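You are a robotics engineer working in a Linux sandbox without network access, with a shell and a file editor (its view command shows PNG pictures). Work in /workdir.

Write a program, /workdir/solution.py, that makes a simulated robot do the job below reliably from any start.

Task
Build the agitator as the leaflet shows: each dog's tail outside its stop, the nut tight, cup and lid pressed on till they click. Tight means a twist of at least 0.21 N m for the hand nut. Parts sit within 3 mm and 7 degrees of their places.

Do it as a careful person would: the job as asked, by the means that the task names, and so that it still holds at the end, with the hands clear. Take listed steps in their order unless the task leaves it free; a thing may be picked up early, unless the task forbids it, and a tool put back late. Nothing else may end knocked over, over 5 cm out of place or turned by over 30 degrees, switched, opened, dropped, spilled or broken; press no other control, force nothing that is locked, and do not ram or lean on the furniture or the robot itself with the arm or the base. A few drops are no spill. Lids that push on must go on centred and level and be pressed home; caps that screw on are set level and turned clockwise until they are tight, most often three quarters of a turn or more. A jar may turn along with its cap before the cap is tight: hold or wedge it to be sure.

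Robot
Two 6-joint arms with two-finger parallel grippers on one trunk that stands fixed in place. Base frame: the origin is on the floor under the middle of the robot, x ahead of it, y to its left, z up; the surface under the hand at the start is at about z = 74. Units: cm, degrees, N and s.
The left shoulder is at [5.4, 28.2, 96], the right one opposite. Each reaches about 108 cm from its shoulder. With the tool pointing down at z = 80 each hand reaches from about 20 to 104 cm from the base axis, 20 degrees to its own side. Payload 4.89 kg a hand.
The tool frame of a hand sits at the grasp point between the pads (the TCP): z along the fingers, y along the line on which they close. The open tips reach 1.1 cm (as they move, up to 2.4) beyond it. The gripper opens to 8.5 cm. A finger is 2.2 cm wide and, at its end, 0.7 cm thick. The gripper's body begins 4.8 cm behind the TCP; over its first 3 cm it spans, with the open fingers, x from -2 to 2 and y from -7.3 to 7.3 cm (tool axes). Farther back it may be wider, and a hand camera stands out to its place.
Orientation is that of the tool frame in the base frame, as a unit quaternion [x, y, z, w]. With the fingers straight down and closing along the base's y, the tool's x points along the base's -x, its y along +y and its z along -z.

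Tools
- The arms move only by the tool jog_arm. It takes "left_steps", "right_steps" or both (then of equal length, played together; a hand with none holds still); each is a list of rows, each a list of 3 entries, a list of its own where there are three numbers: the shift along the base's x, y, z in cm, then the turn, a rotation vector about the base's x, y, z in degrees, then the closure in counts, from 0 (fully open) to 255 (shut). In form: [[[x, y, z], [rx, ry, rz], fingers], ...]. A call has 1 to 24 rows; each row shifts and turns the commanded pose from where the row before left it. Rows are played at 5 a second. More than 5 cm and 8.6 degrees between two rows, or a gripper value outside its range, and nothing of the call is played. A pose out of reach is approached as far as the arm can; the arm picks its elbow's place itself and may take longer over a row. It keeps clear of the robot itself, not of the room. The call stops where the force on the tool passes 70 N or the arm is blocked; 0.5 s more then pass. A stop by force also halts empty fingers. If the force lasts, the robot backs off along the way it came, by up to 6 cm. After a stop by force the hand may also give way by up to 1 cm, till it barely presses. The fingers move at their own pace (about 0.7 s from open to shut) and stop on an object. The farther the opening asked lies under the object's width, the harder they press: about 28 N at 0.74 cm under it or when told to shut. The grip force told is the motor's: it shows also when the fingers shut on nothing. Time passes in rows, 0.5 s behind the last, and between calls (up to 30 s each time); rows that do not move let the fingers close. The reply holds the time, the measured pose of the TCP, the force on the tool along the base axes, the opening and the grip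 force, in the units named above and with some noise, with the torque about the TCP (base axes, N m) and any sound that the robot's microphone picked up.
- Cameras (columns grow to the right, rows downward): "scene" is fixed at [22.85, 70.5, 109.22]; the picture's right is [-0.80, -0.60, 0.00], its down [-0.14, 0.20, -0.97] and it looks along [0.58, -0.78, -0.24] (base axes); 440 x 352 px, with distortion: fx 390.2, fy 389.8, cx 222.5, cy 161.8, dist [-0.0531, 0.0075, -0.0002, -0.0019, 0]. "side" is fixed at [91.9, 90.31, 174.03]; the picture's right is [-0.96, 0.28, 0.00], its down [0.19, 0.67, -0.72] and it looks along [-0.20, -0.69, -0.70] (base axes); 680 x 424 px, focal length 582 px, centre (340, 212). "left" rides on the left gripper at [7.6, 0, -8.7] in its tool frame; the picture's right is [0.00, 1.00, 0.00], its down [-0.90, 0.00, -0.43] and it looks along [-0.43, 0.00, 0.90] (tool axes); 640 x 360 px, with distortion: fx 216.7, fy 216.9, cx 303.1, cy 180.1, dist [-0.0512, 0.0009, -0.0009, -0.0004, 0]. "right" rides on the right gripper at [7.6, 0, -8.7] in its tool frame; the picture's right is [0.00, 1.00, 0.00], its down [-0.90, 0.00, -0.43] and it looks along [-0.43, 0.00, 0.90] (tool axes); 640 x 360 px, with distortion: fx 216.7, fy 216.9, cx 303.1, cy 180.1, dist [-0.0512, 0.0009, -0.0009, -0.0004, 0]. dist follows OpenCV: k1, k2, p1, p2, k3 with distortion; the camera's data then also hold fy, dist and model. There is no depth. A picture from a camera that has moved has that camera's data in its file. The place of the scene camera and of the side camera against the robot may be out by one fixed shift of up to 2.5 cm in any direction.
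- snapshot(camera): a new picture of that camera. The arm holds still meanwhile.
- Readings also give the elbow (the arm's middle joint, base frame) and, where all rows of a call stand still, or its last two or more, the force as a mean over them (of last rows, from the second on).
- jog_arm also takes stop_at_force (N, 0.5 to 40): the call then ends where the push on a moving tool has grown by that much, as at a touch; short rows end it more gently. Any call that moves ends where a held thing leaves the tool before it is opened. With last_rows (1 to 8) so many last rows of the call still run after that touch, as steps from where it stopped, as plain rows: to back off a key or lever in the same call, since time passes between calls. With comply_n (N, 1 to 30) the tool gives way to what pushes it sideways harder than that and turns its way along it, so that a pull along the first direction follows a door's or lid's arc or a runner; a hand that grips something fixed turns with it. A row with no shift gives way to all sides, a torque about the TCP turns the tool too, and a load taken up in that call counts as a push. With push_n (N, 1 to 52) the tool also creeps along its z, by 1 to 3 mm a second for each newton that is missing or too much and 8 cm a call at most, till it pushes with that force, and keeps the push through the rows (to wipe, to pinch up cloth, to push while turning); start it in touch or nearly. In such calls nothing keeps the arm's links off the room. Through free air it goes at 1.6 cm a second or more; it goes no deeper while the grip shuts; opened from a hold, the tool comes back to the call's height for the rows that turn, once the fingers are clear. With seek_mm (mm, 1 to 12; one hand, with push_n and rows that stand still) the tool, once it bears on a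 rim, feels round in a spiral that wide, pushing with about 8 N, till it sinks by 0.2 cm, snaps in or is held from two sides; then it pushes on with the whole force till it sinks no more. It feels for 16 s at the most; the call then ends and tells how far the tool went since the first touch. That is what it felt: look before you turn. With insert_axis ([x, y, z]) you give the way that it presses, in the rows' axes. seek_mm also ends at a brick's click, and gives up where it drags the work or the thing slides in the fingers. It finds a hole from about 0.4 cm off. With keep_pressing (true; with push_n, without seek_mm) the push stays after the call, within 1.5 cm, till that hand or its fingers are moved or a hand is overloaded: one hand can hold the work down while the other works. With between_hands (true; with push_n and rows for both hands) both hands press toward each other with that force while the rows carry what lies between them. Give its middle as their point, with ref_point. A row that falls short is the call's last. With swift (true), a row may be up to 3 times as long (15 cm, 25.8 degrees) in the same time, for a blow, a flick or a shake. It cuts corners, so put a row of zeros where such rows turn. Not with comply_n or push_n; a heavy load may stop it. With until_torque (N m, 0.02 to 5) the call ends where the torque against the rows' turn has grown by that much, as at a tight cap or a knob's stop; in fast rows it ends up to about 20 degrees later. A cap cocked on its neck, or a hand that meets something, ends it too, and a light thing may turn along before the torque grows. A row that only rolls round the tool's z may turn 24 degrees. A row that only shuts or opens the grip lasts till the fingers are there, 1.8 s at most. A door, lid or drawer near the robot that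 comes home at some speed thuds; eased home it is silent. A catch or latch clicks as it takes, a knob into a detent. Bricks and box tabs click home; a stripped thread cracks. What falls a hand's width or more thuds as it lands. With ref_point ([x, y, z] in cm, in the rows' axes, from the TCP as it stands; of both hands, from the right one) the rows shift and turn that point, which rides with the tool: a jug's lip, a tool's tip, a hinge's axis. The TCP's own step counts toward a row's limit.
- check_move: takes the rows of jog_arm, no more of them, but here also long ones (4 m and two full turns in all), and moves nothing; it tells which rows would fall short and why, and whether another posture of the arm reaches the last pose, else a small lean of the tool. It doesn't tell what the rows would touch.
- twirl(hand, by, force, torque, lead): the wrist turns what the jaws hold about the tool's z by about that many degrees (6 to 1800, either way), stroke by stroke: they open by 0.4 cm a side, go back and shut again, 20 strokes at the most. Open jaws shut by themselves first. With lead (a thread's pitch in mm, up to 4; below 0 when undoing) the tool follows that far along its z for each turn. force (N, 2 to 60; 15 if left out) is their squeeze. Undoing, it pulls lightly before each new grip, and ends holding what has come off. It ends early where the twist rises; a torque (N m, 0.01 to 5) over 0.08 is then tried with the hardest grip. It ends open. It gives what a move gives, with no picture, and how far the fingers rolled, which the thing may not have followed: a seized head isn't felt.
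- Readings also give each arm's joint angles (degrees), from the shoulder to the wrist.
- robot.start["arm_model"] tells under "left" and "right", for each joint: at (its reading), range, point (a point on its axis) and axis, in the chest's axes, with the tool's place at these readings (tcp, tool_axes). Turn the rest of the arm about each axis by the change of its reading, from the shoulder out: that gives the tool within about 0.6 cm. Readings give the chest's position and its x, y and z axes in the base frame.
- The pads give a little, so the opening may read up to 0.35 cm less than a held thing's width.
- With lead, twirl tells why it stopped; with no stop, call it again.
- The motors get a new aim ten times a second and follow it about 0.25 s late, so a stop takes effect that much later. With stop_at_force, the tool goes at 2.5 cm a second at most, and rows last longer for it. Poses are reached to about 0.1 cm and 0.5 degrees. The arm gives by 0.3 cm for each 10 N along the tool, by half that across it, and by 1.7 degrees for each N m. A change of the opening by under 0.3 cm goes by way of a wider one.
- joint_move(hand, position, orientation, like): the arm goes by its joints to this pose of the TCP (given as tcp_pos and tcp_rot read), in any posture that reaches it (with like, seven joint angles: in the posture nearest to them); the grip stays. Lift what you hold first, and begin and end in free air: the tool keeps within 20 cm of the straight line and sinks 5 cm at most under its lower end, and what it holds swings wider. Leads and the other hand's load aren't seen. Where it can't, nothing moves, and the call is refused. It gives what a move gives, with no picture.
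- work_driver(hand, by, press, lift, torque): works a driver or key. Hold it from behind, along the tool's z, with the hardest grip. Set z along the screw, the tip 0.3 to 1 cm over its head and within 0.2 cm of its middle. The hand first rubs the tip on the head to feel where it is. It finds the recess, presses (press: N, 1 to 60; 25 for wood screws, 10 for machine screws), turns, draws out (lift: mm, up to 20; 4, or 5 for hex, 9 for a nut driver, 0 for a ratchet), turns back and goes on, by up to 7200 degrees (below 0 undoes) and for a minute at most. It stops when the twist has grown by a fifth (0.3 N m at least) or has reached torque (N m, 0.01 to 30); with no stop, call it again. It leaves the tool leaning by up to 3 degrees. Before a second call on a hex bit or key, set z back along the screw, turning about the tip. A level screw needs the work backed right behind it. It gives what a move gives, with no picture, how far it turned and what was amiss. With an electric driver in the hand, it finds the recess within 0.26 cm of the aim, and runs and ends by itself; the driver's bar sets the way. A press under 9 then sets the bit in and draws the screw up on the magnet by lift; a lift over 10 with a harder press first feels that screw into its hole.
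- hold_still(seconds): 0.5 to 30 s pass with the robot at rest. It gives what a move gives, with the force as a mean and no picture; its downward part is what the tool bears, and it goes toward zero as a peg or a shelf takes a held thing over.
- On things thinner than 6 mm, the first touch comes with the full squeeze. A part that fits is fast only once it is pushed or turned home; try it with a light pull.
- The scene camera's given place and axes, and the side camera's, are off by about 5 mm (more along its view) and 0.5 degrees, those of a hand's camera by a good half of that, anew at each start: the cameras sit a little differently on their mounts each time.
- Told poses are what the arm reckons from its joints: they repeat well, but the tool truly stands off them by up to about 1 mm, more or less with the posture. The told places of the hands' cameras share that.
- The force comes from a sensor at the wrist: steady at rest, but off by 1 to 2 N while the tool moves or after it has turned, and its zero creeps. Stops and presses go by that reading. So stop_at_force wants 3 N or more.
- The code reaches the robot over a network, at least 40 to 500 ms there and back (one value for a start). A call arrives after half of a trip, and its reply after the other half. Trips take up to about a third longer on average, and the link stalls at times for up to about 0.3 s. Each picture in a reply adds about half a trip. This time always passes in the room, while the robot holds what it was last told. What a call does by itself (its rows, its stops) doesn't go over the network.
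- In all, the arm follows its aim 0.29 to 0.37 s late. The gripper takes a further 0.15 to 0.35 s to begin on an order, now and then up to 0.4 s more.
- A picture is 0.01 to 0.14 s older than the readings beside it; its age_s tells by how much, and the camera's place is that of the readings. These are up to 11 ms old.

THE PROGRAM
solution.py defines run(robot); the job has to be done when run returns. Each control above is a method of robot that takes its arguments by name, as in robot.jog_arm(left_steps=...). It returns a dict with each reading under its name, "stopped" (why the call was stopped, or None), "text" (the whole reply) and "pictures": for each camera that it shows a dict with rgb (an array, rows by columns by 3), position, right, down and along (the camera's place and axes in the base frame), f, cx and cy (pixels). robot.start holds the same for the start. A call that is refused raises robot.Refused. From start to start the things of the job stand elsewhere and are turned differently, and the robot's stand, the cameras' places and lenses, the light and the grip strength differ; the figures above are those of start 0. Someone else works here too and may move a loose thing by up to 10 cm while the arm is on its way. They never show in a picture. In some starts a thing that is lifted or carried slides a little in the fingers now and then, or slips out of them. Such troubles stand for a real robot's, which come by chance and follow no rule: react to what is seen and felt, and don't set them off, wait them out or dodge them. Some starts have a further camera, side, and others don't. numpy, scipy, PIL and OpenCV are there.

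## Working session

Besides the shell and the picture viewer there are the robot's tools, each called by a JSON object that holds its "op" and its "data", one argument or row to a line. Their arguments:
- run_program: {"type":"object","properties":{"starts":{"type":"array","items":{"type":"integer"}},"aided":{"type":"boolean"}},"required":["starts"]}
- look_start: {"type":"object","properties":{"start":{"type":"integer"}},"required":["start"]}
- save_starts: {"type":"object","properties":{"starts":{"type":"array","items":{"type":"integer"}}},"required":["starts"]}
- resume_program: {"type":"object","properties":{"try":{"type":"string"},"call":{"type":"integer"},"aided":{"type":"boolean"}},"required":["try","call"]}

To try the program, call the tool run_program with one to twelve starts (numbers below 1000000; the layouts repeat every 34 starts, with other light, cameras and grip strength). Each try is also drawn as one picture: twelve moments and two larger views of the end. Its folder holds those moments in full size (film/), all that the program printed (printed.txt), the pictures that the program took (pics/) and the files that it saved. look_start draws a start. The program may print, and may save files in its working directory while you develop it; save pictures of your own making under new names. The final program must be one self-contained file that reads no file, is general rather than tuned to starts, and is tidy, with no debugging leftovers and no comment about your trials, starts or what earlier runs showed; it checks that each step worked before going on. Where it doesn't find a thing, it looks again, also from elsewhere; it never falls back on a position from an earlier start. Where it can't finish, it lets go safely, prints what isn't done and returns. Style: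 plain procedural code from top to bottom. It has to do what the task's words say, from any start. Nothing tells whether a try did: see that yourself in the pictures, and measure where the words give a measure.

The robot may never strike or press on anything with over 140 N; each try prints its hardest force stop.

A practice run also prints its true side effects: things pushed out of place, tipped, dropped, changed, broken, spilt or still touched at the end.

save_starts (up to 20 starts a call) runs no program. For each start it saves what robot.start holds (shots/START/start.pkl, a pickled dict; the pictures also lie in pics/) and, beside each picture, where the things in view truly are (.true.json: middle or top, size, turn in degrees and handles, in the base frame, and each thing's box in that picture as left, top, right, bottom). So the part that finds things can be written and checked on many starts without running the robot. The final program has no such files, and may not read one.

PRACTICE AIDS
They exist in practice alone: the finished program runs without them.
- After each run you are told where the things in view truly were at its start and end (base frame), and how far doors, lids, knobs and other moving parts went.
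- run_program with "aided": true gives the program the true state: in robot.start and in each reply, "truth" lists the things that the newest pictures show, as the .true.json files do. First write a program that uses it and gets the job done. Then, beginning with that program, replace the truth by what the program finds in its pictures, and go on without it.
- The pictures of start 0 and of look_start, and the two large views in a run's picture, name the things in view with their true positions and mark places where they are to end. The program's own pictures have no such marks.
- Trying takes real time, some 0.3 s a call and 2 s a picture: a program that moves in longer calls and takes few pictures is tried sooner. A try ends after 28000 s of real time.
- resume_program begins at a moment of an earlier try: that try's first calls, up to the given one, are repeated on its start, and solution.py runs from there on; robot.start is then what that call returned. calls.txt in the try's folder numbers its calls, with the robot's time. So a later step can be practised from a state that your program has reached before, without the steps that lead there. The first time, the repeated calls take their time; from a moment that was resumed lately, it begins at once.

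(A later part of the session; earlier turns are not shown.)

```bash
cd /workdir; cat src/c_arm.py src/d_plan.py
```

```text
# ---------------------------------------------------------------- the arms

def read_arm(start, hand):
    """The lengths of an arm, from the robot's own model."""
    model, chest = start["arm_model"][hand], np.array(start["chest axes"])
    points = start["chest position"] + np.array(model["point"] + [model["tcp"]]) @ chest
    axes = np.array(model["axis"]) @ chest
    knuckle = (points[6] - points[5]) @ axes[5]
    wrist = points[5] + knuckle * axes[5]
    span = sum(np.linalg.norm(np.cross(points[b] - points[a], axes[1])) for a, b in ((1, 3), (3, 4)))
    return dict(root=points[0], span=span, offset=(wrist - points[0]) @ axes[1], knuckle=abs(knuckle),
                tool=np.linalg.norm(points[7] - wrist))


def posture(hand, position, rotation):
    """For a tool pose: the reach to spare (cm), the wrist's roll (degrees) and the wrist's joints."""
    arm = state["arms"][hand]
    wrist = position - arm["tool"] * rotation[:, 2]
    distance = max(flat_distance(wrist, arm["root"]), 20.0)
    side = turn_z(bearing(wrist - arm["root"]) - np.degrees(np.arcsin(arm["offset"] / distance)))[:, 1]
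    out = np.cross(rotation[:, 2], side)
    out /= np.linalg.norm(out)
    knuckle = wrist - arm["knuckle"] * out
    bend = knuckle - arm["offset"] * side
    roll = bearing([-out @ rotation[:, 0], -out @ rotation[:, 1]])
    return arm["span"] - np.linalg.norm(bend - arm["root"]), roll, np.array([wrist, knuckle, bend])


def spare_reach(hand, position, rotation):
    spare, roll, _ = posture(hand, position, rotation)
    return spare if abs(roll) < 160 else -1.0


def outward(hand, position):
    return bearing(position - state["arms"][hand]["root"])


def within_reach(hand, position, rotation):
    """A position on the way, drawn in towards the shoulder as far as the arm needs it."""
    for _ in range(5):
        position = position - max(0.0, 0.6 - posture(hand, position, rotation)[0]) * turn_z(outward(hand, position))[:, 0]
    return position


def unwrapped(hand, position, heading):
    """A heading as the wrist reaches it: within half a turn of straight out."""
    return outward(hand, position) + wrap(heading - outward(hand, position))


def other_hand(hand):
    return HANDS[hand == "left"]


def tool_pose(hand):
    reading = state["reading"]
    return np.array(reading[hand + "_tcp_pos"], float), Rotation.from_quat(reading[hand + "_tcp_rot"]).as_matrix()


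def opening(hand):
    return state["reading"][hand + "_gripper_width"]


def order(name, **arguments):
    """Gives the robot an order and keeps its readings; a held part rides with the tool."""
    try:
        reply = getattr(state["robot"], name)(**arguments)
    except state["robot"].Refused as refusal:
        raise Trouble(f"the robot refused: {refusal}")
    state["heard"] += str(reply.get("heard", ""))
    if "left_tcp_pos" in reply:
        state["reading"] = reply
    if state["held"]:
        hand, part, offset, rotation = state["held"]
        position, axes = tool_pose(hand)
        part["pos"], part["rot"] = position + axes @ offset, axes @ rotation
        if opening(hand) < 0.4 * part["width"]:
            state["held"] = None
            raise Trouble(f"the {part['kind']} slipped out of the fingers")
    return reply


def note_held(hand, part):
    position, axes = tool_pose(hand)
    state["held"] = (hand, part, (part["pos"] - position) @ axes, axes.T @ part["rot"])
    part["place"] = "hand"


def look(hand):
    return make_view(order("snapshot", camera=hand)["pictures"][hand], hand)


def play(hand, steps, **options):
    """Plays steps (shift, turn); returns why they were stopped, or None."""
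    rows = [[np.round(shift, 4).tolist(), np.round(spin, 4).tolist(), state["closure"][hand]] for shift, spin in steps]
    for first in range(0, len(rows), 24):
        reply = order("jog_arm", **{hand + "_steps": rows[first:first + 24]}, **options)
        if "out of reach" in reply["text"]:
            raise Trouble("the arm fell short")
        if reply["stopped"]:
            return reply["stopped"]
    return None


def between(hand, start, end, stride):
    """Poses along a straight line, turning the way that the wrist's range allows."""
    first, last = (unwrapped(hand, position, yaw_of(rotation @ FLIP)) for position, rotation in (start, end))
    tilt = turn_z(-first) @ start[1] @ FLIP
    tipping = turn_vector(tilt.T @ turn_z(-last) @ end[1] @ FLIP)
    count = int(max(np.linalg.norm(end[0] - start[0]) / stride, (abs(last - first) + np.linalg.norm(tipping)) / 8.2))
    return [(start[0] + share * (end[0] - start[0]),
             turn_z(first + share * (last - first)) @ tilt @ turn(share * tipping) @ FLIP)
            for share in np.linspace(0, 1, count + 2)]


def move(hand, poses, stride=4.0):
    """Goes through the poses in straight lines."""
    path = [tool_pose(hand)]
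    for start, end in zip(path + poses, poses):
        for position, rotation in between(hand, start, end, stride)[1:]:
            path.append((within_reach(hand, position, rotation), rotation))
    path[-1] = poses[-1]
    stopped = play(hand, [(p1 - p0, turn_vector(r1 @ r0.T)) for (p0, r0), (p1, r1) in zip(path, path[1:])])
    if stopped:
        raise Trouble(stopped)


def shift(hand, vector, stride=4.0, **options):
    count = int(np.linalg.norm(vector) / stride) + 1
    return play(hand, [(np.array(vector) / count, np.zeros(3))] * count, **options)


def settle(hand, position, rotation, tolerance=0.04, tries=4):
    """Moves until the readings agree with the pose; the arm itself stops a little off."""
    for attempt in range(tries):
        now, axes = tool_pose(hand)
        if flat_distance(now, position) < tolerance and abs(now[2] - position[2]) < 0.15 \
                and np.linalg.norm(turn_vector(rotation @ axes.T)) < 0.8:
            return
        gain = 0.7 if attempt else 1.0
        move(hand, [(now + gain * (position - now), turn(gain * turn_vector(rotation @ axes.T)) @ axes)], 2.0)


def ask_opening(hand, width):
    """The fingers go to this width with the next move."""
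    state["closure"][hand] = int(np.clip(round((8.52 - width) / 0.0335), 0, 255))


def set_opening(hand, width):
    ask_opening(hand, width)
    play(hand, [(np.zeros(3), np.zeros(3))] * 2)


def free_height():
    """Nothing on the board stands as high as this."""
    return state["board"] + (31.0 if any(thing["kind"] == "cup" for thing in assembly()) else 25.5)


def travel(hand, position, rotation):
    """Takes an empty hand up, across and down to a pose, after the other hand has made room."""
    if state["busy"] == other_hand(hand):
        park(other_hand(hand))
    state["busy"] = hand
    now, axes = tool_pose(hand)
    height = free_height() + 3
    poses = [(np.array([*now[:2], height]), axes)] if now[2] < height - 0.5 else []
    if position[2] < height - 0.5:
        poses.append((np.array([*position[:2], height]), rotation))
    move(hand, poses + [(position, rotation)])


def wall_gap(hand, position, rotation):
    """How far inside the end of the bench the wrist's joints stay."""
    spot, normal = state["wall"]
    return float(((posture(hand, position, rotation)[2] - spot) @ normal).min())


def park_pose(hand):
    """A pose drawn back and aside from the base, as far as the wall allows."""
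    for swing in range(45, -1, -3):
        aside = outward(hand, state["middle"]) + (swing if hand == "left" else -swing)
        position = state["arms"][hand]["root"] + 46 * turn_z(aside)[:, 0]
        position[2] = state["board"] + 36
        if wall_gap(hand, position, tool_rotation(aside, 0)) > 8:
            break
    return position, tool_rotation(aside, 0)


def park(hand):
    state["busy"] = hand
    travel(hand, *state["parks"][hand])
    state["busy"] = None


def note_wall(spot, yaw):
    state["wall"] = (np.array(spot, float), turn_z(yaw)[:, 1])
    state["parks"] = {hand: park_pose(hand) for hand in HANDS}
    state["parked"] = {}
    for hand, pose in state["parks"].items():
        joints = posture(hand, *pose)[2]
        state["parked"][other_hand(hand)] = np.vstack([joints, (joints[0] + state["arms"][hand]["root"]) / 2])[:, :2]


def has_room(hand, position, rotation):
    """Whether the wrist keeps clear of the wall and of the other, parked arm."""
    joints = np.vstack([posture(hand, position, rotation)[2], position])[:, None, :2]
    return wall_gap(hand, position, rotation) > 3 and np.linalg.norm(joints - state["parked"][hand], axis=2).min() > 16


# ---------------------------------------------------------------- room for the gripper

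def gripper_balls(width):
    """Balls (x, y, z, radius) in the tool's frame that stand for the gripper and its camera."""
    key = round(width, 1)
    if key not in state["balls"]:
        balls = [(7.6, y, -8.9, 2.0) for y in (-0.6, 0.6)] + [(5.0, 0, -10.0, 1.8), (0, 0, -11, 4.2), (0, 0, -16, 4.5)]
        balls += [(-4.0, y, z, 1.5) for y in (-1, 1) for z in (-7.3, -9.7)]
        balls += [(x, y, -5.7, 0.9) for x in (-2, -1, 0, 1, 2) for y in (-2, -1, 0, 1, 2)]
        for corners, half in gripper_pieces(key):
            outline = polyline(np.vstack([corners, corners[:1]]), 0.7)[0]
            balls += [(x, y, z, 0) for y, z in np.unique(outline, axis=0) for x in np.linspace(-half, half, int(half * 2) + 3)]
        state["balls"][key] = np.array(balls)
    return state["balls"][key]


def placed_balls(hand, position, rotation, width):
    """The balls of the gripper and of the wrist at a pose, in the base frame."""
    balls = gripper_balls(width)
    wrist = np.insert(posture(hand, position, rotation)[2], 3, 6.5, axis=1)
    return np.vstack([np.column_stack([position + balls[:, :3] @ rotation.T, balls[:, 3]]), wrist])


def clearance(balls, things):
    """The least gap between the things and balls that have come down from above."""
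    centres, radii = balls[:, :3], balls[:, 3]
    least = (centres[:, 2] - radii)[radii > 0].min() - state["board"] - 0.5
    for thing in things:
        if flat_distance(thing["pos"], centres[0]) > (70 if thing["kind"] in ("base", "leaflet") else 30):
            continue
        x, y, z = ((centres - thing["pos"]) @ thing["rot"]).T
        if thing["kind"] == "leaflet":
            slope = (abs(x - 9.65) - 9.65) * 0.94 + z * 0.342
            least = min(least, (np.maximum.reduce([slope, abs(y) - 21, z - 26.5]) - radii).min())
        if thing["kind"] == "base":
            along, across = (abs(x) + abs(y)) * 0.707, abs(abs(x) - abs(y)) * 0.707
            least = min(least, (np.maximum.reduce([across - 0.6, along - 11, 0.6 * along + 0.8 * z - 9]) - radii).min())
        for cx, cy, inner, outer, _, top in SHAPES[thing["kind"]]["solids"] + SHAPES[thing["kind"]].get("bulk", []):
            radial = np.hypot(x - cx, y - cy)
            beside = np.maximum(radial - outer, inner - radial) if inner else radial - outer
            least = min(least, (np.maximum(beside, z - top) - radii).min())
    return least


# ---------------------------------------------------------------- choosing a grasp

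# heading: the tool's against the part's own, None for any; ahead, aside: the part's place from the grip
# low: the height of the pads' lowest corner on the part; gap: how much wider than its width the fingers open
# effort: how much less it is liked; slack: how far the width may be off; room: the room wanted round the gripper
LEANS = (0, 5, 10, 15, 20, 25, 30, 35, 40, -10, -20, -30, -40)
Way = namedtuple("Way", "heading width low gap ahead aside effort leans slack room",
                 defaults=(1.6, 0, 0, 0, LEANS, 0.3, 1.2))
DOG_WAYS = ([Way(180 * k + off, 1.2, 1.1, 1.2, effort=0.3 * abs(off)) for k in (0, 1) for off in (0, -12, 12)]
            + [Way(90 * side, 2.38, 1.1, 1.2, aside=side * 0.59, effort=15) for side in (1, -1)])
CUP_WAYS = [Way(None, 0.44, 6.2, 2.0, aside=side * 4.53) for side in (1, -1)]
WAYS = {
    "ring": [Way(None, 5.76, 0.12)],
    "auger": [Way(None, 0.5, 8.65, aside=side * 4.15) for side in (1, -1)],
    "upturned auger": [Way(None, 5.76, 8.6, leans=(40, 50, 60, -40, -50, -60))],
    "cam": [Way(90 * k, 2.1, 0.9, 0.6) for k in range(4)],
    "dog": DOG_WAYS,
    "upturned dog": DOG_WAYS,
    "lying dog": [Way(180 * k, 1.8, low, 1.0, 0.3 * (2 * k - 1), effort=effort)
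                  for k in (0, 1) for low, effort in ((0.4, 0), (0.8, 15))],
    "disc": [Way(None, 2.56, 1.12)],
    "nut": [Way(None, 2.76, 0.15)],
    "upturned nut": [Way(None, 2.76, 0.1, leans=(40, -40))],
    "cup": CUP_WAYS,
    "upturned cup": CUP_WAYS,
    "lid": [Way(None, 2.6, 1.05)],
}
TIPPING_WAYS = [Way(90 * side, 2.37, -0.03, 1.2, -0.2, side * 0.58) for side in (1, -1)]
TIP_FROM, TIP_TO = -50, 40
# heights over the board of each part's underside: where it first meets its seat, where it is let go, where it ends
ENTRY = dict(ring=19.1, auger=19.1, cam=20.25, dog=20.65, disc=23.8, nut=23.8, cup=20.15, lid=28.0)
RELEASE = dict(ring=12.7, auger=10.45, cam=19.05, dog=19.45, disc=20.45, nut=23.3, cup=19.6, lid=27.5)
SEAT = dict(RELEASE, ring=9.6, nut=22.65, cup=19.55, lid=27.4)
LET_GO = 0.55


def standing(kind=None, but=None):
    return [thing for thing in state["things"]
            if thing["place"] != "hand" and thing["name"] != (but and but["name"])
            and kind in (None, own_kind(thing["kind"]))]


def loose(kind):
    return [part for part in standing(kind) if part["place"] == "table"]


def the(kind):
    return next(t for t in state["things"] if t["kind"] == kind)


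def assembly():
    return [the("base")] + [t for t in state["things"] if t["place"] == "built" and t["kind"] != "base"]


def grasp_pose(way, lean, spot, heading, tilt=np.eye(3)):
    """The tool's pose for holding a part that stands at a spot."""
    rotation, across = tool_rotation(heading, lean), np.clip(0.03 * lean, -0.8, 0.8)
    touch = turn_z(heading) @ [-way.ahead, -way.aside, way.low + (1.1 - abs(across)) * np.sin(np.radians(abs(lean)))]
    return spot + tilt @ (touch - rotation @ [across, 0, fingertip(way.width)]), tilt @ rotation


def pose_cost(hand, pose, rise, width, things, room):
    """How awkward a pose is that the hand comes down to from so much higher; None if it is impossible."""
    position, rotation = pose
    if rotation[2, 2] > -0.45:
        return None
    spare = min(spare_reach(hand, position + lift * UP, rotation) for lift in (0, rise))
    if spare < 0.8 or not has_room(hand, position, rotation):
        return None
    gap = clearance(placed_balls(hand, position, rotation, width), things)
    if gap < 0.25 * room:
        return None
    roll = abs(posture(hand, position, rotation)[1])
    return 4 * max(0, 5 - spare) + 40 * max(0, 1 - gap / room) + 0.03 * roll + 0.2 * max(0, roll - 130)


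def way_out(rotation, tilt):
    """The direction in which the tool draws back from a part: up, or backwards from one that lies on its side."""
    return UP if tilt[2, 2] > 0.8 else -rotation[:, 2]


def place_of(part):
    return part["pos"], [yaw_of(part["rot"])], tilt_of(part["rot"])


def best_heading(hand, way, lean, place, things, picking=False):
    """The least cost, and the heading, of holding a part at a place (spot, choice of yaws, tilt); or None."""
    spot, yaws, tilt = place
    headings = outward(hand, spot) + np.arange(-180, 180, 15) if way.heading is None else np.add(yaws, way.heading)
    gap, room = (way.gap, way.room) if picking else (LET_GO, 0.3)
    options, rise = [], max(free_height() - spot[2], 1.0)
    for heading in headings:
        position, rotation = grasp_pose(way, lean, spot, heading, tilt)
        costs = [pose_cost(hand, (position + back * way_out(rotation, tilt), rotation), rise, way.width + gap, things, room)
                 for back in ([0] if tilt[2, 2] > 0.8 else [0, 6])]
        if None not in costs:
            options.append((max(costs), heading))
    return min(options, default=None)


def plan_grasps(part, places, ways):
    """The best way to take a part to each of the places that it can be taken to."""
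    plans, others = {}, standing(but=part)
    for hand, way in itertools.product(state["hands"], ways):
        for lean in way.leans:
            effort = way.effort + 0.3 * abs(lean) + 0.03 * max(0, abs(lean) - 20) ** 2
            if all(key in plans and plans[key]["cost"] < effort for key in places):
                continue
            pick = best_heading(hand, way, lean, place_of(part), others, True)
            for key, place in places.items() if pick else []:
                put = best_heading(hand, way, lean, place, others)
                if put and (key not in plans or effort + pick[0] + put[0] < plans[key]["cost"]):
                    plans[key] = dict(cost=effort + pick[0] + put[0], part=part, hand=hand, way=way, lean=lean,
                                      pick=pick[1], put=put[1], target=key)
    return plans


def target_of(kind, pin, height):
    """Where a part belongs, at a height over the board, and the yaw that it needs (None for any)."""
    base = the("base")
    if kind == "dog":
        cam = the("cam")
        spot, yaw = cam["pos"] + cam["rot"] @ PINS[pin], yaw_of(cam["rot"]) + 90 * pin + TAIL_ANGLE
    else:
        spot, yaw = base["pos"], yaw_of(base["rot"]) if kind == "cam" else None
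    return np.array([*spot[:2], base["pos"][2] + height]), yaw


def free_seats(kind):
    seats = {}
    for pin in range(4 if kind == "dog" else 1):
        spot, yaw = target_of(kind, pin, RELEASE[kind])
        if all(flat_distance(spot, thing["pos"]) > 1 for thing in assembly() if thing["kind"] == kind):
            yaws = [yaw] if kind == "dog" else yaw_of(the("base")["rot"]) + np.arange(0, 360, 90)
            seats[pin] = (spot, yaws, np.eye(3))
    return seats


def cheapest(plans):
    return min([plan for plan in plans if plan], key=lambda plan: plan["cost"], default=None)


def plan_mounting(parts):
    """Shares the free seats out among the parts and returns the easiest plan of those, or None."""
    seats = free_seats(parts[0]["kind"])
    plans = [plan_grasps(part, seats, WAYS[part["kind"]]) for part in parts]
    shares = [[options[pin] for options, pin in zip(plans, pins) if pin in options]
              for pins in itertools.permutations(seats)]
    return cheapest(min(shares, key=lambda share: sum(plan["cost"] - 100 for plan in share)))


def plan_tipping(dogs):
    """The easiest plan to pinch one of the dogs along its length and tip it a quarter turn where it is, or None."""
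    plans = []
    for dog, hand, way in itertools.product(dogs, state["hands"], TIPPING_WAYS):
        options = [best_heading(hand, way, lean, place_of(dog), standing(but=dog), True) for lean in (TIP_FROM, 0, TIP_TO)]
        if all(options):
            plans.append(dict(cost=2 * sum(cost for cost, _ in options), part=dog, hand=hand, way=way, lean=TIP_FROM))
    return cheapest(plans)


def plan_righting(parts):
    """A plan to stand a lying part upright where it is, or None."""
    part = described_as(parts[0], own_kind(parts[0]["kind"]))
    return cheapest(plan_grasps(part, {0: (parts[0]["pos"], [0], np.eye(3))}, WAYS[part["kind"]]).values())


def free_spots(part, radius):
    """Spots on the board with room for a part: the best one of each strip, near rather than far."""
    spots, things = [], standing(but=part)
    for side in (-33, -22, -11, 11, 22, 33):
        options = []
        for ahead, aside in itertools.product(np.arange(radius - 15.5, 8, 1.5), range(side - 4, side + 5, 2)):
            spot = state["middle"] + turn_z(state["forward"]) @ [ahead, aside, 0]
            gap = min(flat_distance(spot, thing["pos"]) - radius_of(thing["kind"]) for thing in things) - radius
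            if gap > 1.5:
                options.append((min(gap, 6) - 0.15 * ahead, *spot))
        spots += [np.array(max(options)[1:])] if options else []
    return spots


def plan_relay(part, kind, planner, ways):
    """A plan to put a part down elsewhere as a kind, turned so that the planner finds it easy to go on; or None."""
    yaws = range(0, 360, 30) if "dog" in kind or "lying" in kind else [yaw_of(part["rot"])]
    rests = [dict(part, kind=kind, pos=spot, rot=turn_z(yaw), place="table")
             for spot in free_spots(part, radius_of(kind)) for yaw in yaws]
    places = {key: place_of(described_as(rest, part["kind"])) for key, rest in enumerate(rests)}
    plans = []
    for key, plan in plan_grasps(part, places, ways).items():
        onward = planner([rests[key]])
        if onward:
            plans.append(dict(plan, place=places[key], rest=rests[key], cost=plan["cost"] + onward["cost"]))
    return cheapest(plans)


def stray_ways(outline):
    """Ways to pinch a dog of which only the outline about its middle is known; narrow and low ones are liked best."""
    ways = []
    for heading, low, ahead in itertools.product(range(0, 360, 15), (0.3, 0.8, 1.3), (0, -0.5, 0.5)):
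        across = outline @ turn_z(heading)[:, 1]
        width = np.ptp(across)
        ways.append(Way(heading, width, low, 0.9, ahead, width / 2 - across.max(), 30 * width + 15 * low + 10 * abs(ahead),
                        slack=max(0.4, width - 0.9), room=0.4))
    return sorted(ways, key=lambda way: way.effort)


def upright_hand(spot, swing):
    """The hand that reaches a spot with the least lean, while it swings so far each way; and that lean."""
    for lean in range(0, 41, 2):
        spare, hand = max((min(spare_reach(hand, spot, tool_rotation(outward(hand, spot) + angle, lean))
                               for angle in (-swing, swing)), hand) for hand in state["hands"])
        if spare > 1.5:
            return hand, lean
    raise Trouble("the base is out of reach")
```

```bash
cd /workdir; cat src/e_find.py src/g_run.py
```

```text
# ---------------------------------------------------------------- finding the things

# the round edges (radius, height) that give each kind away, in the order in which they are sought
RIMS = dict(base=[(11.18, 0.45)], cup=[(4.6, 8.45)], auger=[(4.38, 9.65), (1.73, 8.5)], lid=[(4.745, 0.88)],
            disc=[(3.69, 1.0), (1.25, 2.15)], cam=[(3.79, 0.4), (0.85, 1.4)], ring=[(2.88, 0.85), (1.81, 0.85)],
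            rest=[(1.47, 0.75), (1.0, 0.75)], nut=[(1.39, 1.5), (1.39, 0.4)], dog=[(0.6, 1.8)])
# where the hands look from, about the base: ahead, aside, heading, lean
LOOKOUTS = ((-4, 14, 0, 0), (-8, 8, -10, 30), (-8, 22, -70, 20), (-6, 32, 20, -15), (-6, 22, 80, 15), (-12, 20, 140, 0))
CAMERA_PLAY = (0.4, 0.4, 0.4, 0.5, 0.5, 0.5)
CELL, PAD_GIVE = 0.25, 0.07
UNSTEADY = ("disc", "upturned disc", "upturned lid", "lying auger")
NEARBY = level_grid(0.6, 0.06)


def level_map(centre, forward, ahead, aside):
    """The points of a level map; its columns run forward, its rows to the left."""
    x, y = np.meshgrid(np.arange(-ahead, ahead, CELL), np.arange(-aside, aside, CELL))
    return (centre + np.dstack([x, y, 0 * x]) @ turn_z(forward).T).astype(np.float32)


def on_ground(points):
    """The points, lifted or lowered onto the board or the base's foot."""
    inside = radius_of("base") - np.linalg.norm((points - the("base")["pos"])[..., :2], axis=-1)
    return points + (state["board"] - points[..., 2] + np.where(inside > 0, 0.45 + 0.1 * inside, 0))[..., None] * UP


def from_above(view, points):
    pixels = project(view, points)
    return sample(view["image"], pixels), sample(view["free"], pixels)


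def rim_map(views, points, kind, blur):
    """How well the views show the round edges of a kind at each place."""
    score = 0
    for radius, height in RIMS[kind]:
        grain, seen = 0, 0
        for view in views:
            image, free = from_above(view, points + height * UP)
            power, direction = slopes(image)
            grain = grain + direction * (free / (power + 8 * view["noise"] ** 2))[..., None]
            seen = seen + free
        count = int((radius + 3 * blur) / CELL) + 1
        x, y = np.mgrid[-count:count + 1, -count:count + 1][::-1] * CELL
        band = np.exp(-0.5 * ((np.hypot(x, y) - radius) / blur) ** 2)
        band, angle = band / band.sum(), 2 * np.arctan2(y, x)
        match = sum(cv2.filter2D(grain[..., k], -1, band * wave(angle)) for k, wave in enumerate((np.cos, np.sin)))
        score = score + match / (cv2.filter2D(seen, -1, band) + 1.5)
    return score / len(RIMS[kind])


def colour_map(views, points):
    """The mean colour at each place, as a multiple of the board's."""
    board = level_map(state["middle"], state["forward"], 15, 40)[::4, ::4]
    total, seen = np.full(points.shape, 0.1), 0.1
    for view in views:
        plain, shown = from_above(view, board)
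        if shown.sum() > 200:
            image, free = from_above(view, points)
            total += image / (np.median(plain[shown > 0.9], axis=0) + 2) * free[..., None]
            seen = seen + free[..., None]
    return (total / seen).astype(np.float32)


def peaks(score, points, count):
    best = (score == cv2.dilate(score, np.ones((7, 7)))) & (score > 0)
    return points[best][np.argsort(-score[best])[:count]]


def free_places(points, radius, but=None):
    """Where a part of this radius would not stand in a thing that is known."""
    free = np.ones(points.shape[:2], bool)
    for thing in standing():
        x, y, _ = np.moveaxis((points - thing["pos"]) @ thing["rot"], 2, 0)
        if thing["kind"] == "leaflet":
            free &= (x < 0.5 - radius) | (abs(y) > 20.5 + radius)
        elif thing is but:
            free &= np.hypot(x, y) > 5 + radius
        elif thing["place"] == "table" or thing["kind"] == "base":
            free &= np.hypot(x, y) > (0.6 if own_kind(thing["kind"]) == "dog" else radius_of(thing["kind"])) + radius - 0.4
    return free


def merit(views, group):
    """The share of a group's edges that the views show, all in all."""
    shares, counts = np.array([agreement(view, group) for view in views]).T
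    return float(shares @ counts / (counts.sum() + 20))


def settle_on(views, group, slack, reaches=(3, 2, 1.5)):
    """Turns and shifts a group on the board until it suits the nearest views; returns its merit."""
    views, kind = sorted(views, key=lambda view: np.linalg.norm(view["pos"] - group[0]["pos"]))[:8], group[0]["kind"]
    period = 360 if "lying" in kind else dict(base=90, cam=90, dog=360).get(kind, 0)
    options, shifts = [], level_grid(slack, 0.15)
    for yaw in np.unique(np.arange(-12, 12) * period / 24):
        score = scan(views, moved(group, np.array([0, 0, 0, 0, 0, yaw])), shifts)
        options.append((score.max(), *shifts[score.argmax(), :5], yaw))
    displace(group, np.array(max(options)[1:]))
    fit(views, [group], (0.5, 0.5, 0, 0, 0, 5), reaches)
    return merit(views, group)


def find_base(views, points):
    """Moves the base, with what is built on it, to where the views show it; returns whether they do."""
    best, group = 0.25, assembly()
    for spot in peaks(rim_map(views, points, "base", 0.5), points, 3):
        trial = moved(group, np.array([*(spot - group[0]["pos"])[:2], 0, 0, 0, 0]))
        score = settle_on(views, trial, 0.3, (7, 5, 3, 2))
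        if score > best:
            best = score
            for thing, found in zip(group, trial):
                thing.update(found)
    return best > 0.25


def find_strip(values, points, low, high, rim):
    """The place and yaw at which a box of the map stands out most over a wider box; and by how much."""
    cells, options = np.dstack(np.mgrid[-100:101, -100:101][::-1] * CELL), []
    for yaw in range(-16, 17):
        spots = cells @ turn_z(yaw)[:2, :2]
        strip = ((spots > low) & (spots < high)).all(2)
        border = ((spots > np.add(low, rim[:2])) & (spots < np.add(high, rim[2:]))).all(2) & ~strip
        contrast = cv2.filter2D(values, -1, strip / strip.sum() - border / border.sum())
        options.append((contrast.max(), state["forward"] + yaw, tuple(points.reshape(-1, 3)[contrast.argmax()])))
    return max(options)


def find_leaflet(views, points):
    """The leaflet's foot shows as a long bright strip."""
    bright = np.where(free_places(points, 1.0), np.minimum(colour_map(views, points)[..., 0], 2.0), 1.0)
    _, yaw, spot = find_strip(bright, points, (0, -21), (3, 21), (-3, -3, 0, 3))
    leaflet = new_thing("leaflet", spot, yaw)
    fit(views, [[leaflet]], (1, 1, 0, 0, 0, 2), (8, 5, 3, 2))
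    return leaflet


def find_wall(views):
    """A wall stands where the green bench ends on the right."""
    points = level_map(state["middle"] + turn_z(state["forward"]) @ [0, -60, -1], state["forward"], 35, 25)
    colour = colour_map(views, points)
    green = np.clip(2 * colour[..., 1] / (colour[..., 0] + colour[..., 2]) - 1, 0, 0.25)
    contrast, yaw, spot = find_strip(green, points, (-16, 0), (16, 3), (0, -3, 0, 0))
    if contrast > 0.08:
        note_wall(spot, yaw)


def identify(views, part, kinds, slack):
    """Settles a part as each of the kinds, and keeps the one that suits the views best; returns its merit."""
    results = []
    for kind in kinds:
        trial = dict(part, kind=kind, pos=on_ground(part["pos"]), rot=np.eye(3))
        results.append((settle_on(views, [trial], slack), dict(trial)))
        if kind in UNSTEADY or flat_distance(trial["pos"], the("base")["pos"]) < radius_of("base") + radius_of(kind):
            fit(views, [[trial]], (0.3, 0.3, 0.3, 6, 6, 5), (5, 3, 2, 1.5))
            results.append((merit(views, [trial]) - 0.08, trial))
    score, best = max(results, key=lambda result: result[0])
    part.update(best)
    return score


def likely_places(views, points, kind):
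    """How much each place looks like a part of a kind; the small parts are told by their colours."""
    views = [past_things(view, standing()) for view in views]
    score = free_places(points, RIMS[kind][0][0], the("base")) * (1 if kind == "dog" else rim_map(views, points, kind, 0.15))
    if kind not in ("dog", "rest", "nut"):
        return score
    red, _, blue = cv2.split(cv2.GaussianBlur(colour_map(views, points + 1.0 * UP), (0, 0), 1.5))
    orange = (red - blue) / (red + blue)
    specks = cv2.morphologyEx(np.maximum(orange, 0), cv2.MORPH_TOPHAT, np.ones((17, 17)))
    return score * dict(dog=specks - 0.3, rest=cv2.blur(orange, (11, 11)) > 0.04, nut=red < 0.8)[kind]


def find_parts(views, points):
    """Finds the parts that lie on the board, the large ones first."""
    points = on_ground(points)
    for kind in list(RIMS)[1:]:
        wanted = 4 if kind == "dog" else 1
        if len(standing(kind)) == wanted:
            continue
        found = [new_thing(kind, spot) for spot in peaks(likely_places(views, points, kind), points, wanted + 3)]
        kinds, slack = (["dog", "lying dog"], 0.9) if kind == "dog" else ([kind], 0.15)
        merits = [identify(views, part, kinds, slack) for part in found]
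        for k in np.argsort(merits)[::-1]:
            if merits[k] > dict(rest=0.55, dog=0.3).get(kind, 0.4) and len(standing(kind)) < wanted \
                    and all(flat_distance(found[k]["pos"], other["pos"]) > 1.1 for other in loose(kind)):
                state["things"].append(found[k])


def find_fallen(views, kind):
    """Finds a part however it lies: where it seemed to stand, or where something unknown stands out from the board."""
    spots = [part["pos"] for part in loose(kind)]
    state["things"] = [thing for thing in state["things"] if thing["kind"] != kind]
    points = on_ground(level_map(state["middle"], state["forward"], 35, 65))
    colour = colour_map([past_things(view, standing()) for view in views], points + 0.5 * top_of(kind) * UP)
    odd = np.minimum(abs(np.log(colour + 0.02)).max(2), 0.4) * free_places(points, 1.0, the("base"))
    size = radius_of(kind) / CELL
    blobs = cv2.GaussianBlur(odd, (0, 0), 0.6 * size) - cv2.GaussianBlur(odd, (0, 0), 1.2 * size)
    spots += list(peaks(blobs, points, 5)) + list(peaks(likely_places(views, points, kind), points, 2))
    found = [new_thing(kind, spot) for spot in spots]
    kinds = [name for name in SHAPES if own_kind(name) == kind]
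    merits = [identify(views, part, kinds, 0.5 * radius_of(kind)) for part in found]
    if max(merits, default=0) > 0.4:
        state["things"].append(found[np.argmax(merits)])


def find_stray(view):
    """The outline of something orange on the assembly that is no seated dog, or None."""
    points = the("base")["pos"] + (SEAT["dog"] + 1.2) * UP + 0.3 * level_map(np.zeros(3), 0, 19, 19)
    image, free = from_above(past_things(view, standing("dog")), points)
    orange = (image[..., 0] - image[..., 2]) / (image[..., 0] + image[..., 2] + 1)
    count, labels = cv2.connectedComponents(((orange - np.median(orange)) * free > 0.17).astype(np.uint8))
    blobs = [points[labels == label] for label in range(1, count)]
    blobs = [blob for blob in blobs if len(blob) * (0.3 * CELL) ** 2 > 0.6 and flat_distance(blob.mean(0), the("base")["pos"]) < 4.4]
    return max(blobs, key=len, default=None)


def inspect(dog):
    """Looks at a dog from close by, to see how it lies."""
    view = look(go_over(dog["pos"] + DOG_HEIGHT * UP, 12, standing()))
    if identify([view], dog, ["dog", "lying dog"], 0.9) < 0.25:
        raise Trouble("a dog is not where it was")
    if dog["kind"] == "dog" and rim_brightness(view, dog) < 0.73:
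        dog["kind"] = "upturned dog"
    dog["inspected"] = True


def rim_brightness(view, dog):
    """How bright the rim of a dog's hole is, from 0 as the hole to 1 as the head; on its underside it is a dark chamfer."""
    rings = np.array([np.insert(radius * circle(1)[1], 2, DOG_HEIGHT, axis=1) for radius in (0.1, 0.32, 0.44)])
    hole, rim, head = sample(view["image"], project(view, dog["pos"] + rings @ dog["rot"].T), cv2.INTER_CUBIC)[..., 0].mean(1)
    return (rim - hole) / max(head - hole, 1.0)


def look_round(variation):
    """Pictures of the whole board, from other places for each variation."""
    views = []
    for own, side in zip(HANDS, (1, -1)):
        hand = own if own in state["hands"] else state["hands"][0]
        for k, (ahead, aside, heading, lean) in enumerate(LOOKOUTS):
            position = state["middle"] + turn_z(state["forward"]) @ [ahead, side * aside, 0]
            position += min(variation, 2) * 3.0 * turn_z(137.5 * (variation + k))[:, 0]
            position[2] = free_height() + 3.5
            rotation = tool_rotation(outward(hand, position) + side * heading, lean)
            for _ in range(40):
                if spare_reach(hand, position, rotation) < 3:
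                    position -= turn_z(outward(hand, position))[:, 0]
                elif not has_room(hand, position, rotation):
                    position += 0.05 * (state["middle"] - position) * [1, 1, 0]
            travel(hand, position, rotation)
            views.append(look(hand))
    return views


def calibrate(views, groups, lift=0.0):
    """Finds how each hand's camera sits on its mount, from things seen from several sides."""
    for reaches in ((7, 5, 3), (3, 2, 1.5)):
        for hand in state["hands"]:
            fit([view for view in views if view["hand"] == hand], groups, (0.4, 0.4, lift, 0, 0, 2), reaches, CAMERA_PLAY)


def locate_base():
    """Finds the base roughly: from where the hands are, or else by looking out from higher up."""
    views = [look(hand) for hand in HANDS]
    centre = np.mean([tool_pose(hand)[0] for hand in HANDS], axis=0)
    centre[2], forward = state["board"], bearing(centre)
    base = new_thing("base", centre, forward)
    state["things"] = [base]
    points = level_map(centre + 15 * turn_z(forward)[:, 0], forward, 50, 80)
    for swing in (0, -25, 25, None):
        if find_base(views, points):
            state.update(middle=base["pos"].copy(), forward=bearing(base["pos"]))
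            state["hands"] = [hand for hand in HANDS if can_serve(hand)]
            note_wall(base["pos"] - 54 * turn_z(state["forward"])[:, 1], state["forward"])
            if not state["hands"]:
                raise Trouble("the base is out of reach")
            return
        if swing is not None:
            views = []
            for hand in HANDS:
                position = state["arms"][hand]["root"] + 52 * turn_z(forward + swing)[:, 0]
                position[2] = state["board"] + 38
                move(hand, [(position, tool_rotation(forward + swing, 10))])
                views.append(look(hand))
    raise Trouble("the base is not to be seen")


def can_serve(hand):
    return spare_reach(hand, state["middle"] + 28 * UP, tool_rotation(outward(hand, state["middle"]), 40)) > 1


def go_over(spot, distance, things):
    """Brings a camera as steeply over a spot as it gets, at a distance; returns its hand."""
    options, things_round = [], [thing for thing in things if flat_distance(thing["pos"], spot) > 2]
    for hand, swing, lean in itertools.product(state["hands"], range(-135, 136, 15), range(-30, 41, 10)):
        rotation = tool_rotation(outward(hand, spot) + swing, lean)
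        position = spot - rotation @ [7.6 - 0.2 * distance, 0, distance - 8.7]
        cost = pose_cost(hand, (position, rotation), max(0.0, free_height() + 3 - position[2]), opening(hand), things, 2.0)
        if cost is not None and not hidden(spot[None] - UP, position + rotation @ [7.6, 0, -8.7], things_round)[0]:
            options.append((cost + abs(lean + 10) + 10 * (hand != state["busy"]), hand, position, rotation))
    if not options:
        raise Trouble("no camera gets over the spot")
    _, hand, position, rotation = min(options, key=lambda option: option[0])
    travel(hand, position, rotation)
    return hand


def look_into():
    """A picture of the assembly from above."""
    return check_base(go_over(the("base")["pos"] + (free_height() - state["board"] - 4) * UP, 15, standing()))


def check_base(hand):
    """Looks whether the base still stands where it stood, and follows it if it has shifted a little."""
    view, group = look(hand), assembly()
    displace(group, np.array([0, 0, state["board"] - group[0]["pos"][2], 0, 0, 0]))
    if follow(view, group, NEARBY, (0.5, 0.5, 0.1, 0, 0, 0))[0] < 0.25:
        raise Trouble("the base is not where it was")
    return view


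def touch(height, radius):
    """Lowers shut fingers onto a round top over the base's middle; returns the hand and how high that top is."""
    hand, lean = upright_hand(the("base")["pos"] + max(height + 6, free_height() - state["board"] + 3) * UP, 0)
    rotation = tool_rotation(outward(hand, the("base")["pos"]), lean)
    offset = (height + min(radius, 1.1) * np.sin(np.radians(lean))) * UP - fingertip(0) * rotation[:, 2]
    ask_opening(hand, -1)
    travel(hand, the("base")["pos"] + offset + 3.5 * UP, rotation)
    check_base(hand)
    position = np.array([*the("base")["pos"][:2], state["board"]]) + offset
    settle(hand, position + 1.5 * UP, rotation, 0.1, 2)
    if not shift(hand, -3.0 * UP, 0.1, stop_at_force=4):
        raise Trouble("the fingers touched nothing over the base")
    return hand, height + tool_pose(hand)[0][2] - position[2]


def survey(variation):
    """Looks over the board and finds the base and all that is not built on it yet."""
    state["things"] = assembly()
    views = look_round(variation)
    if not find_base(views, level_map(state["middle"], state["forward"], 35, 65)):
        raise Trouble("the base is not to be seen")
    base = the("base")
    if not state["measured"]:
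        calibrate(views, [[base]], 1.0)
        state["board"] = state["middle"][2] = base["pos"][2]
        find_wall(views)
        seen_at = base["pos"].copy(), base["rot"].copy()
        hand, height = touch(STUD_TOP, 0.3)
        shift(hand, 3.0 * UP)
        state["board"] += height - STUD_TOP + PAD_GIVE
        base["pos"], base["rot"] = seen_at
        base["pos"][2] = state["middle"][2] = state["board"]
        calibrate(views, [[base]])
    points = level_map(state["middle"], state["forward"], 35, 65)
    state["things"].append(find_leaflet(views, points))
    find_parts(views, points)
    if not state["measured"]:
        calibrate(views, [[thing] for thing in standing() if SHAPES[thing["kind"]].get("walls")])
        state["measured"] = True
    return views


# ---------------------------------------------------------------- the job

STEPS = [("ring", 1), ("auger", 1), ("cam", 1), ("dog", 1), ("dog", 2), ("dog", 3), ("dog", 4),
         ("disc", 1), ("nut", 1), ("cup", 1), ("lid", 1)]


def count_built(kind):
    return sum(thing["kind"] == kind for thing in assembly())


def free_hand():
    """Stands a held part back where it was taken, or else just loosens the fingers."""
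    hand = state["busy"]
    if state["held"]:
        part = state["held"][1]
        if not shift(hand, max(0.1, free_height() - part["pos"][2]) * UP, 0.4, stop_at_force=4):
            set_down(*part["home"])
            return
    if hand:
        let_go(hand)


def look_again(kind, variation):
    """Surveys the board anew; a part that is not on it any more may lie in its seat."""
    views, wanted = survey(variation), 4 if kind == "dog" else 1
    if len(standing(kind)) < wanted:
        views = views if kind in ("ring", "auger") else [look_into()]
        for pin in free_seats(kind):
            part = new_thing(kind, state["middle"])
            put_in_seat(part, pin)
            if len(standing(kind)) < wanted and is_seated(views, part):
                state["things"].append(part)


def do_step(kind, count):
    state["heard"] = ""
    for attempt in range(7):
        try:
            if not state["hands"]:
                locate_base()
                for hand in HANDS:
                    park(hand)
            if attempt or not state["measured"]:
                free_hand()
                look_again(kind, attempt)
            if count_built(kind) < count:
                mount(kind)
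            if (kind, count) == ("dog", 4):
                straighten_dogs()
            if kind == "nut":
                tighten()
            if kind in ("cup", "lid"):
                press_home(kind, 5.4 if kind == "cup" else 2.3)
            return True
        except Trouble as trouble:
            print(f"{kind}: {trouble}")
    return False


def run(robot):
    state.update(robot=robot, reading=robot.start, heard="", held=None, busy=None, hands=[], things=[], balls={},
                 measured=False, board=75.0, closure={hand: 0 for hand in HANDS},
                 camera_error={hand: np.zeros(6) for hand in HANDS},
                 arms={hand: read_arm(robot.start, hand) for hand in HANDS})
    left = list(itertools.dropwhile(lambda step: do_step(*step), STEPS))
    for finish in (free_hand, lambda: state["busy"] and park(state["busy"])):
        try:
            finish()
        except Trouble as trouble:
            print(f"clearing the hands: {trouble}")
    print("Not done: " + ", ".join(kind for kind, _ in left) if left else "The agitator is built.")
```

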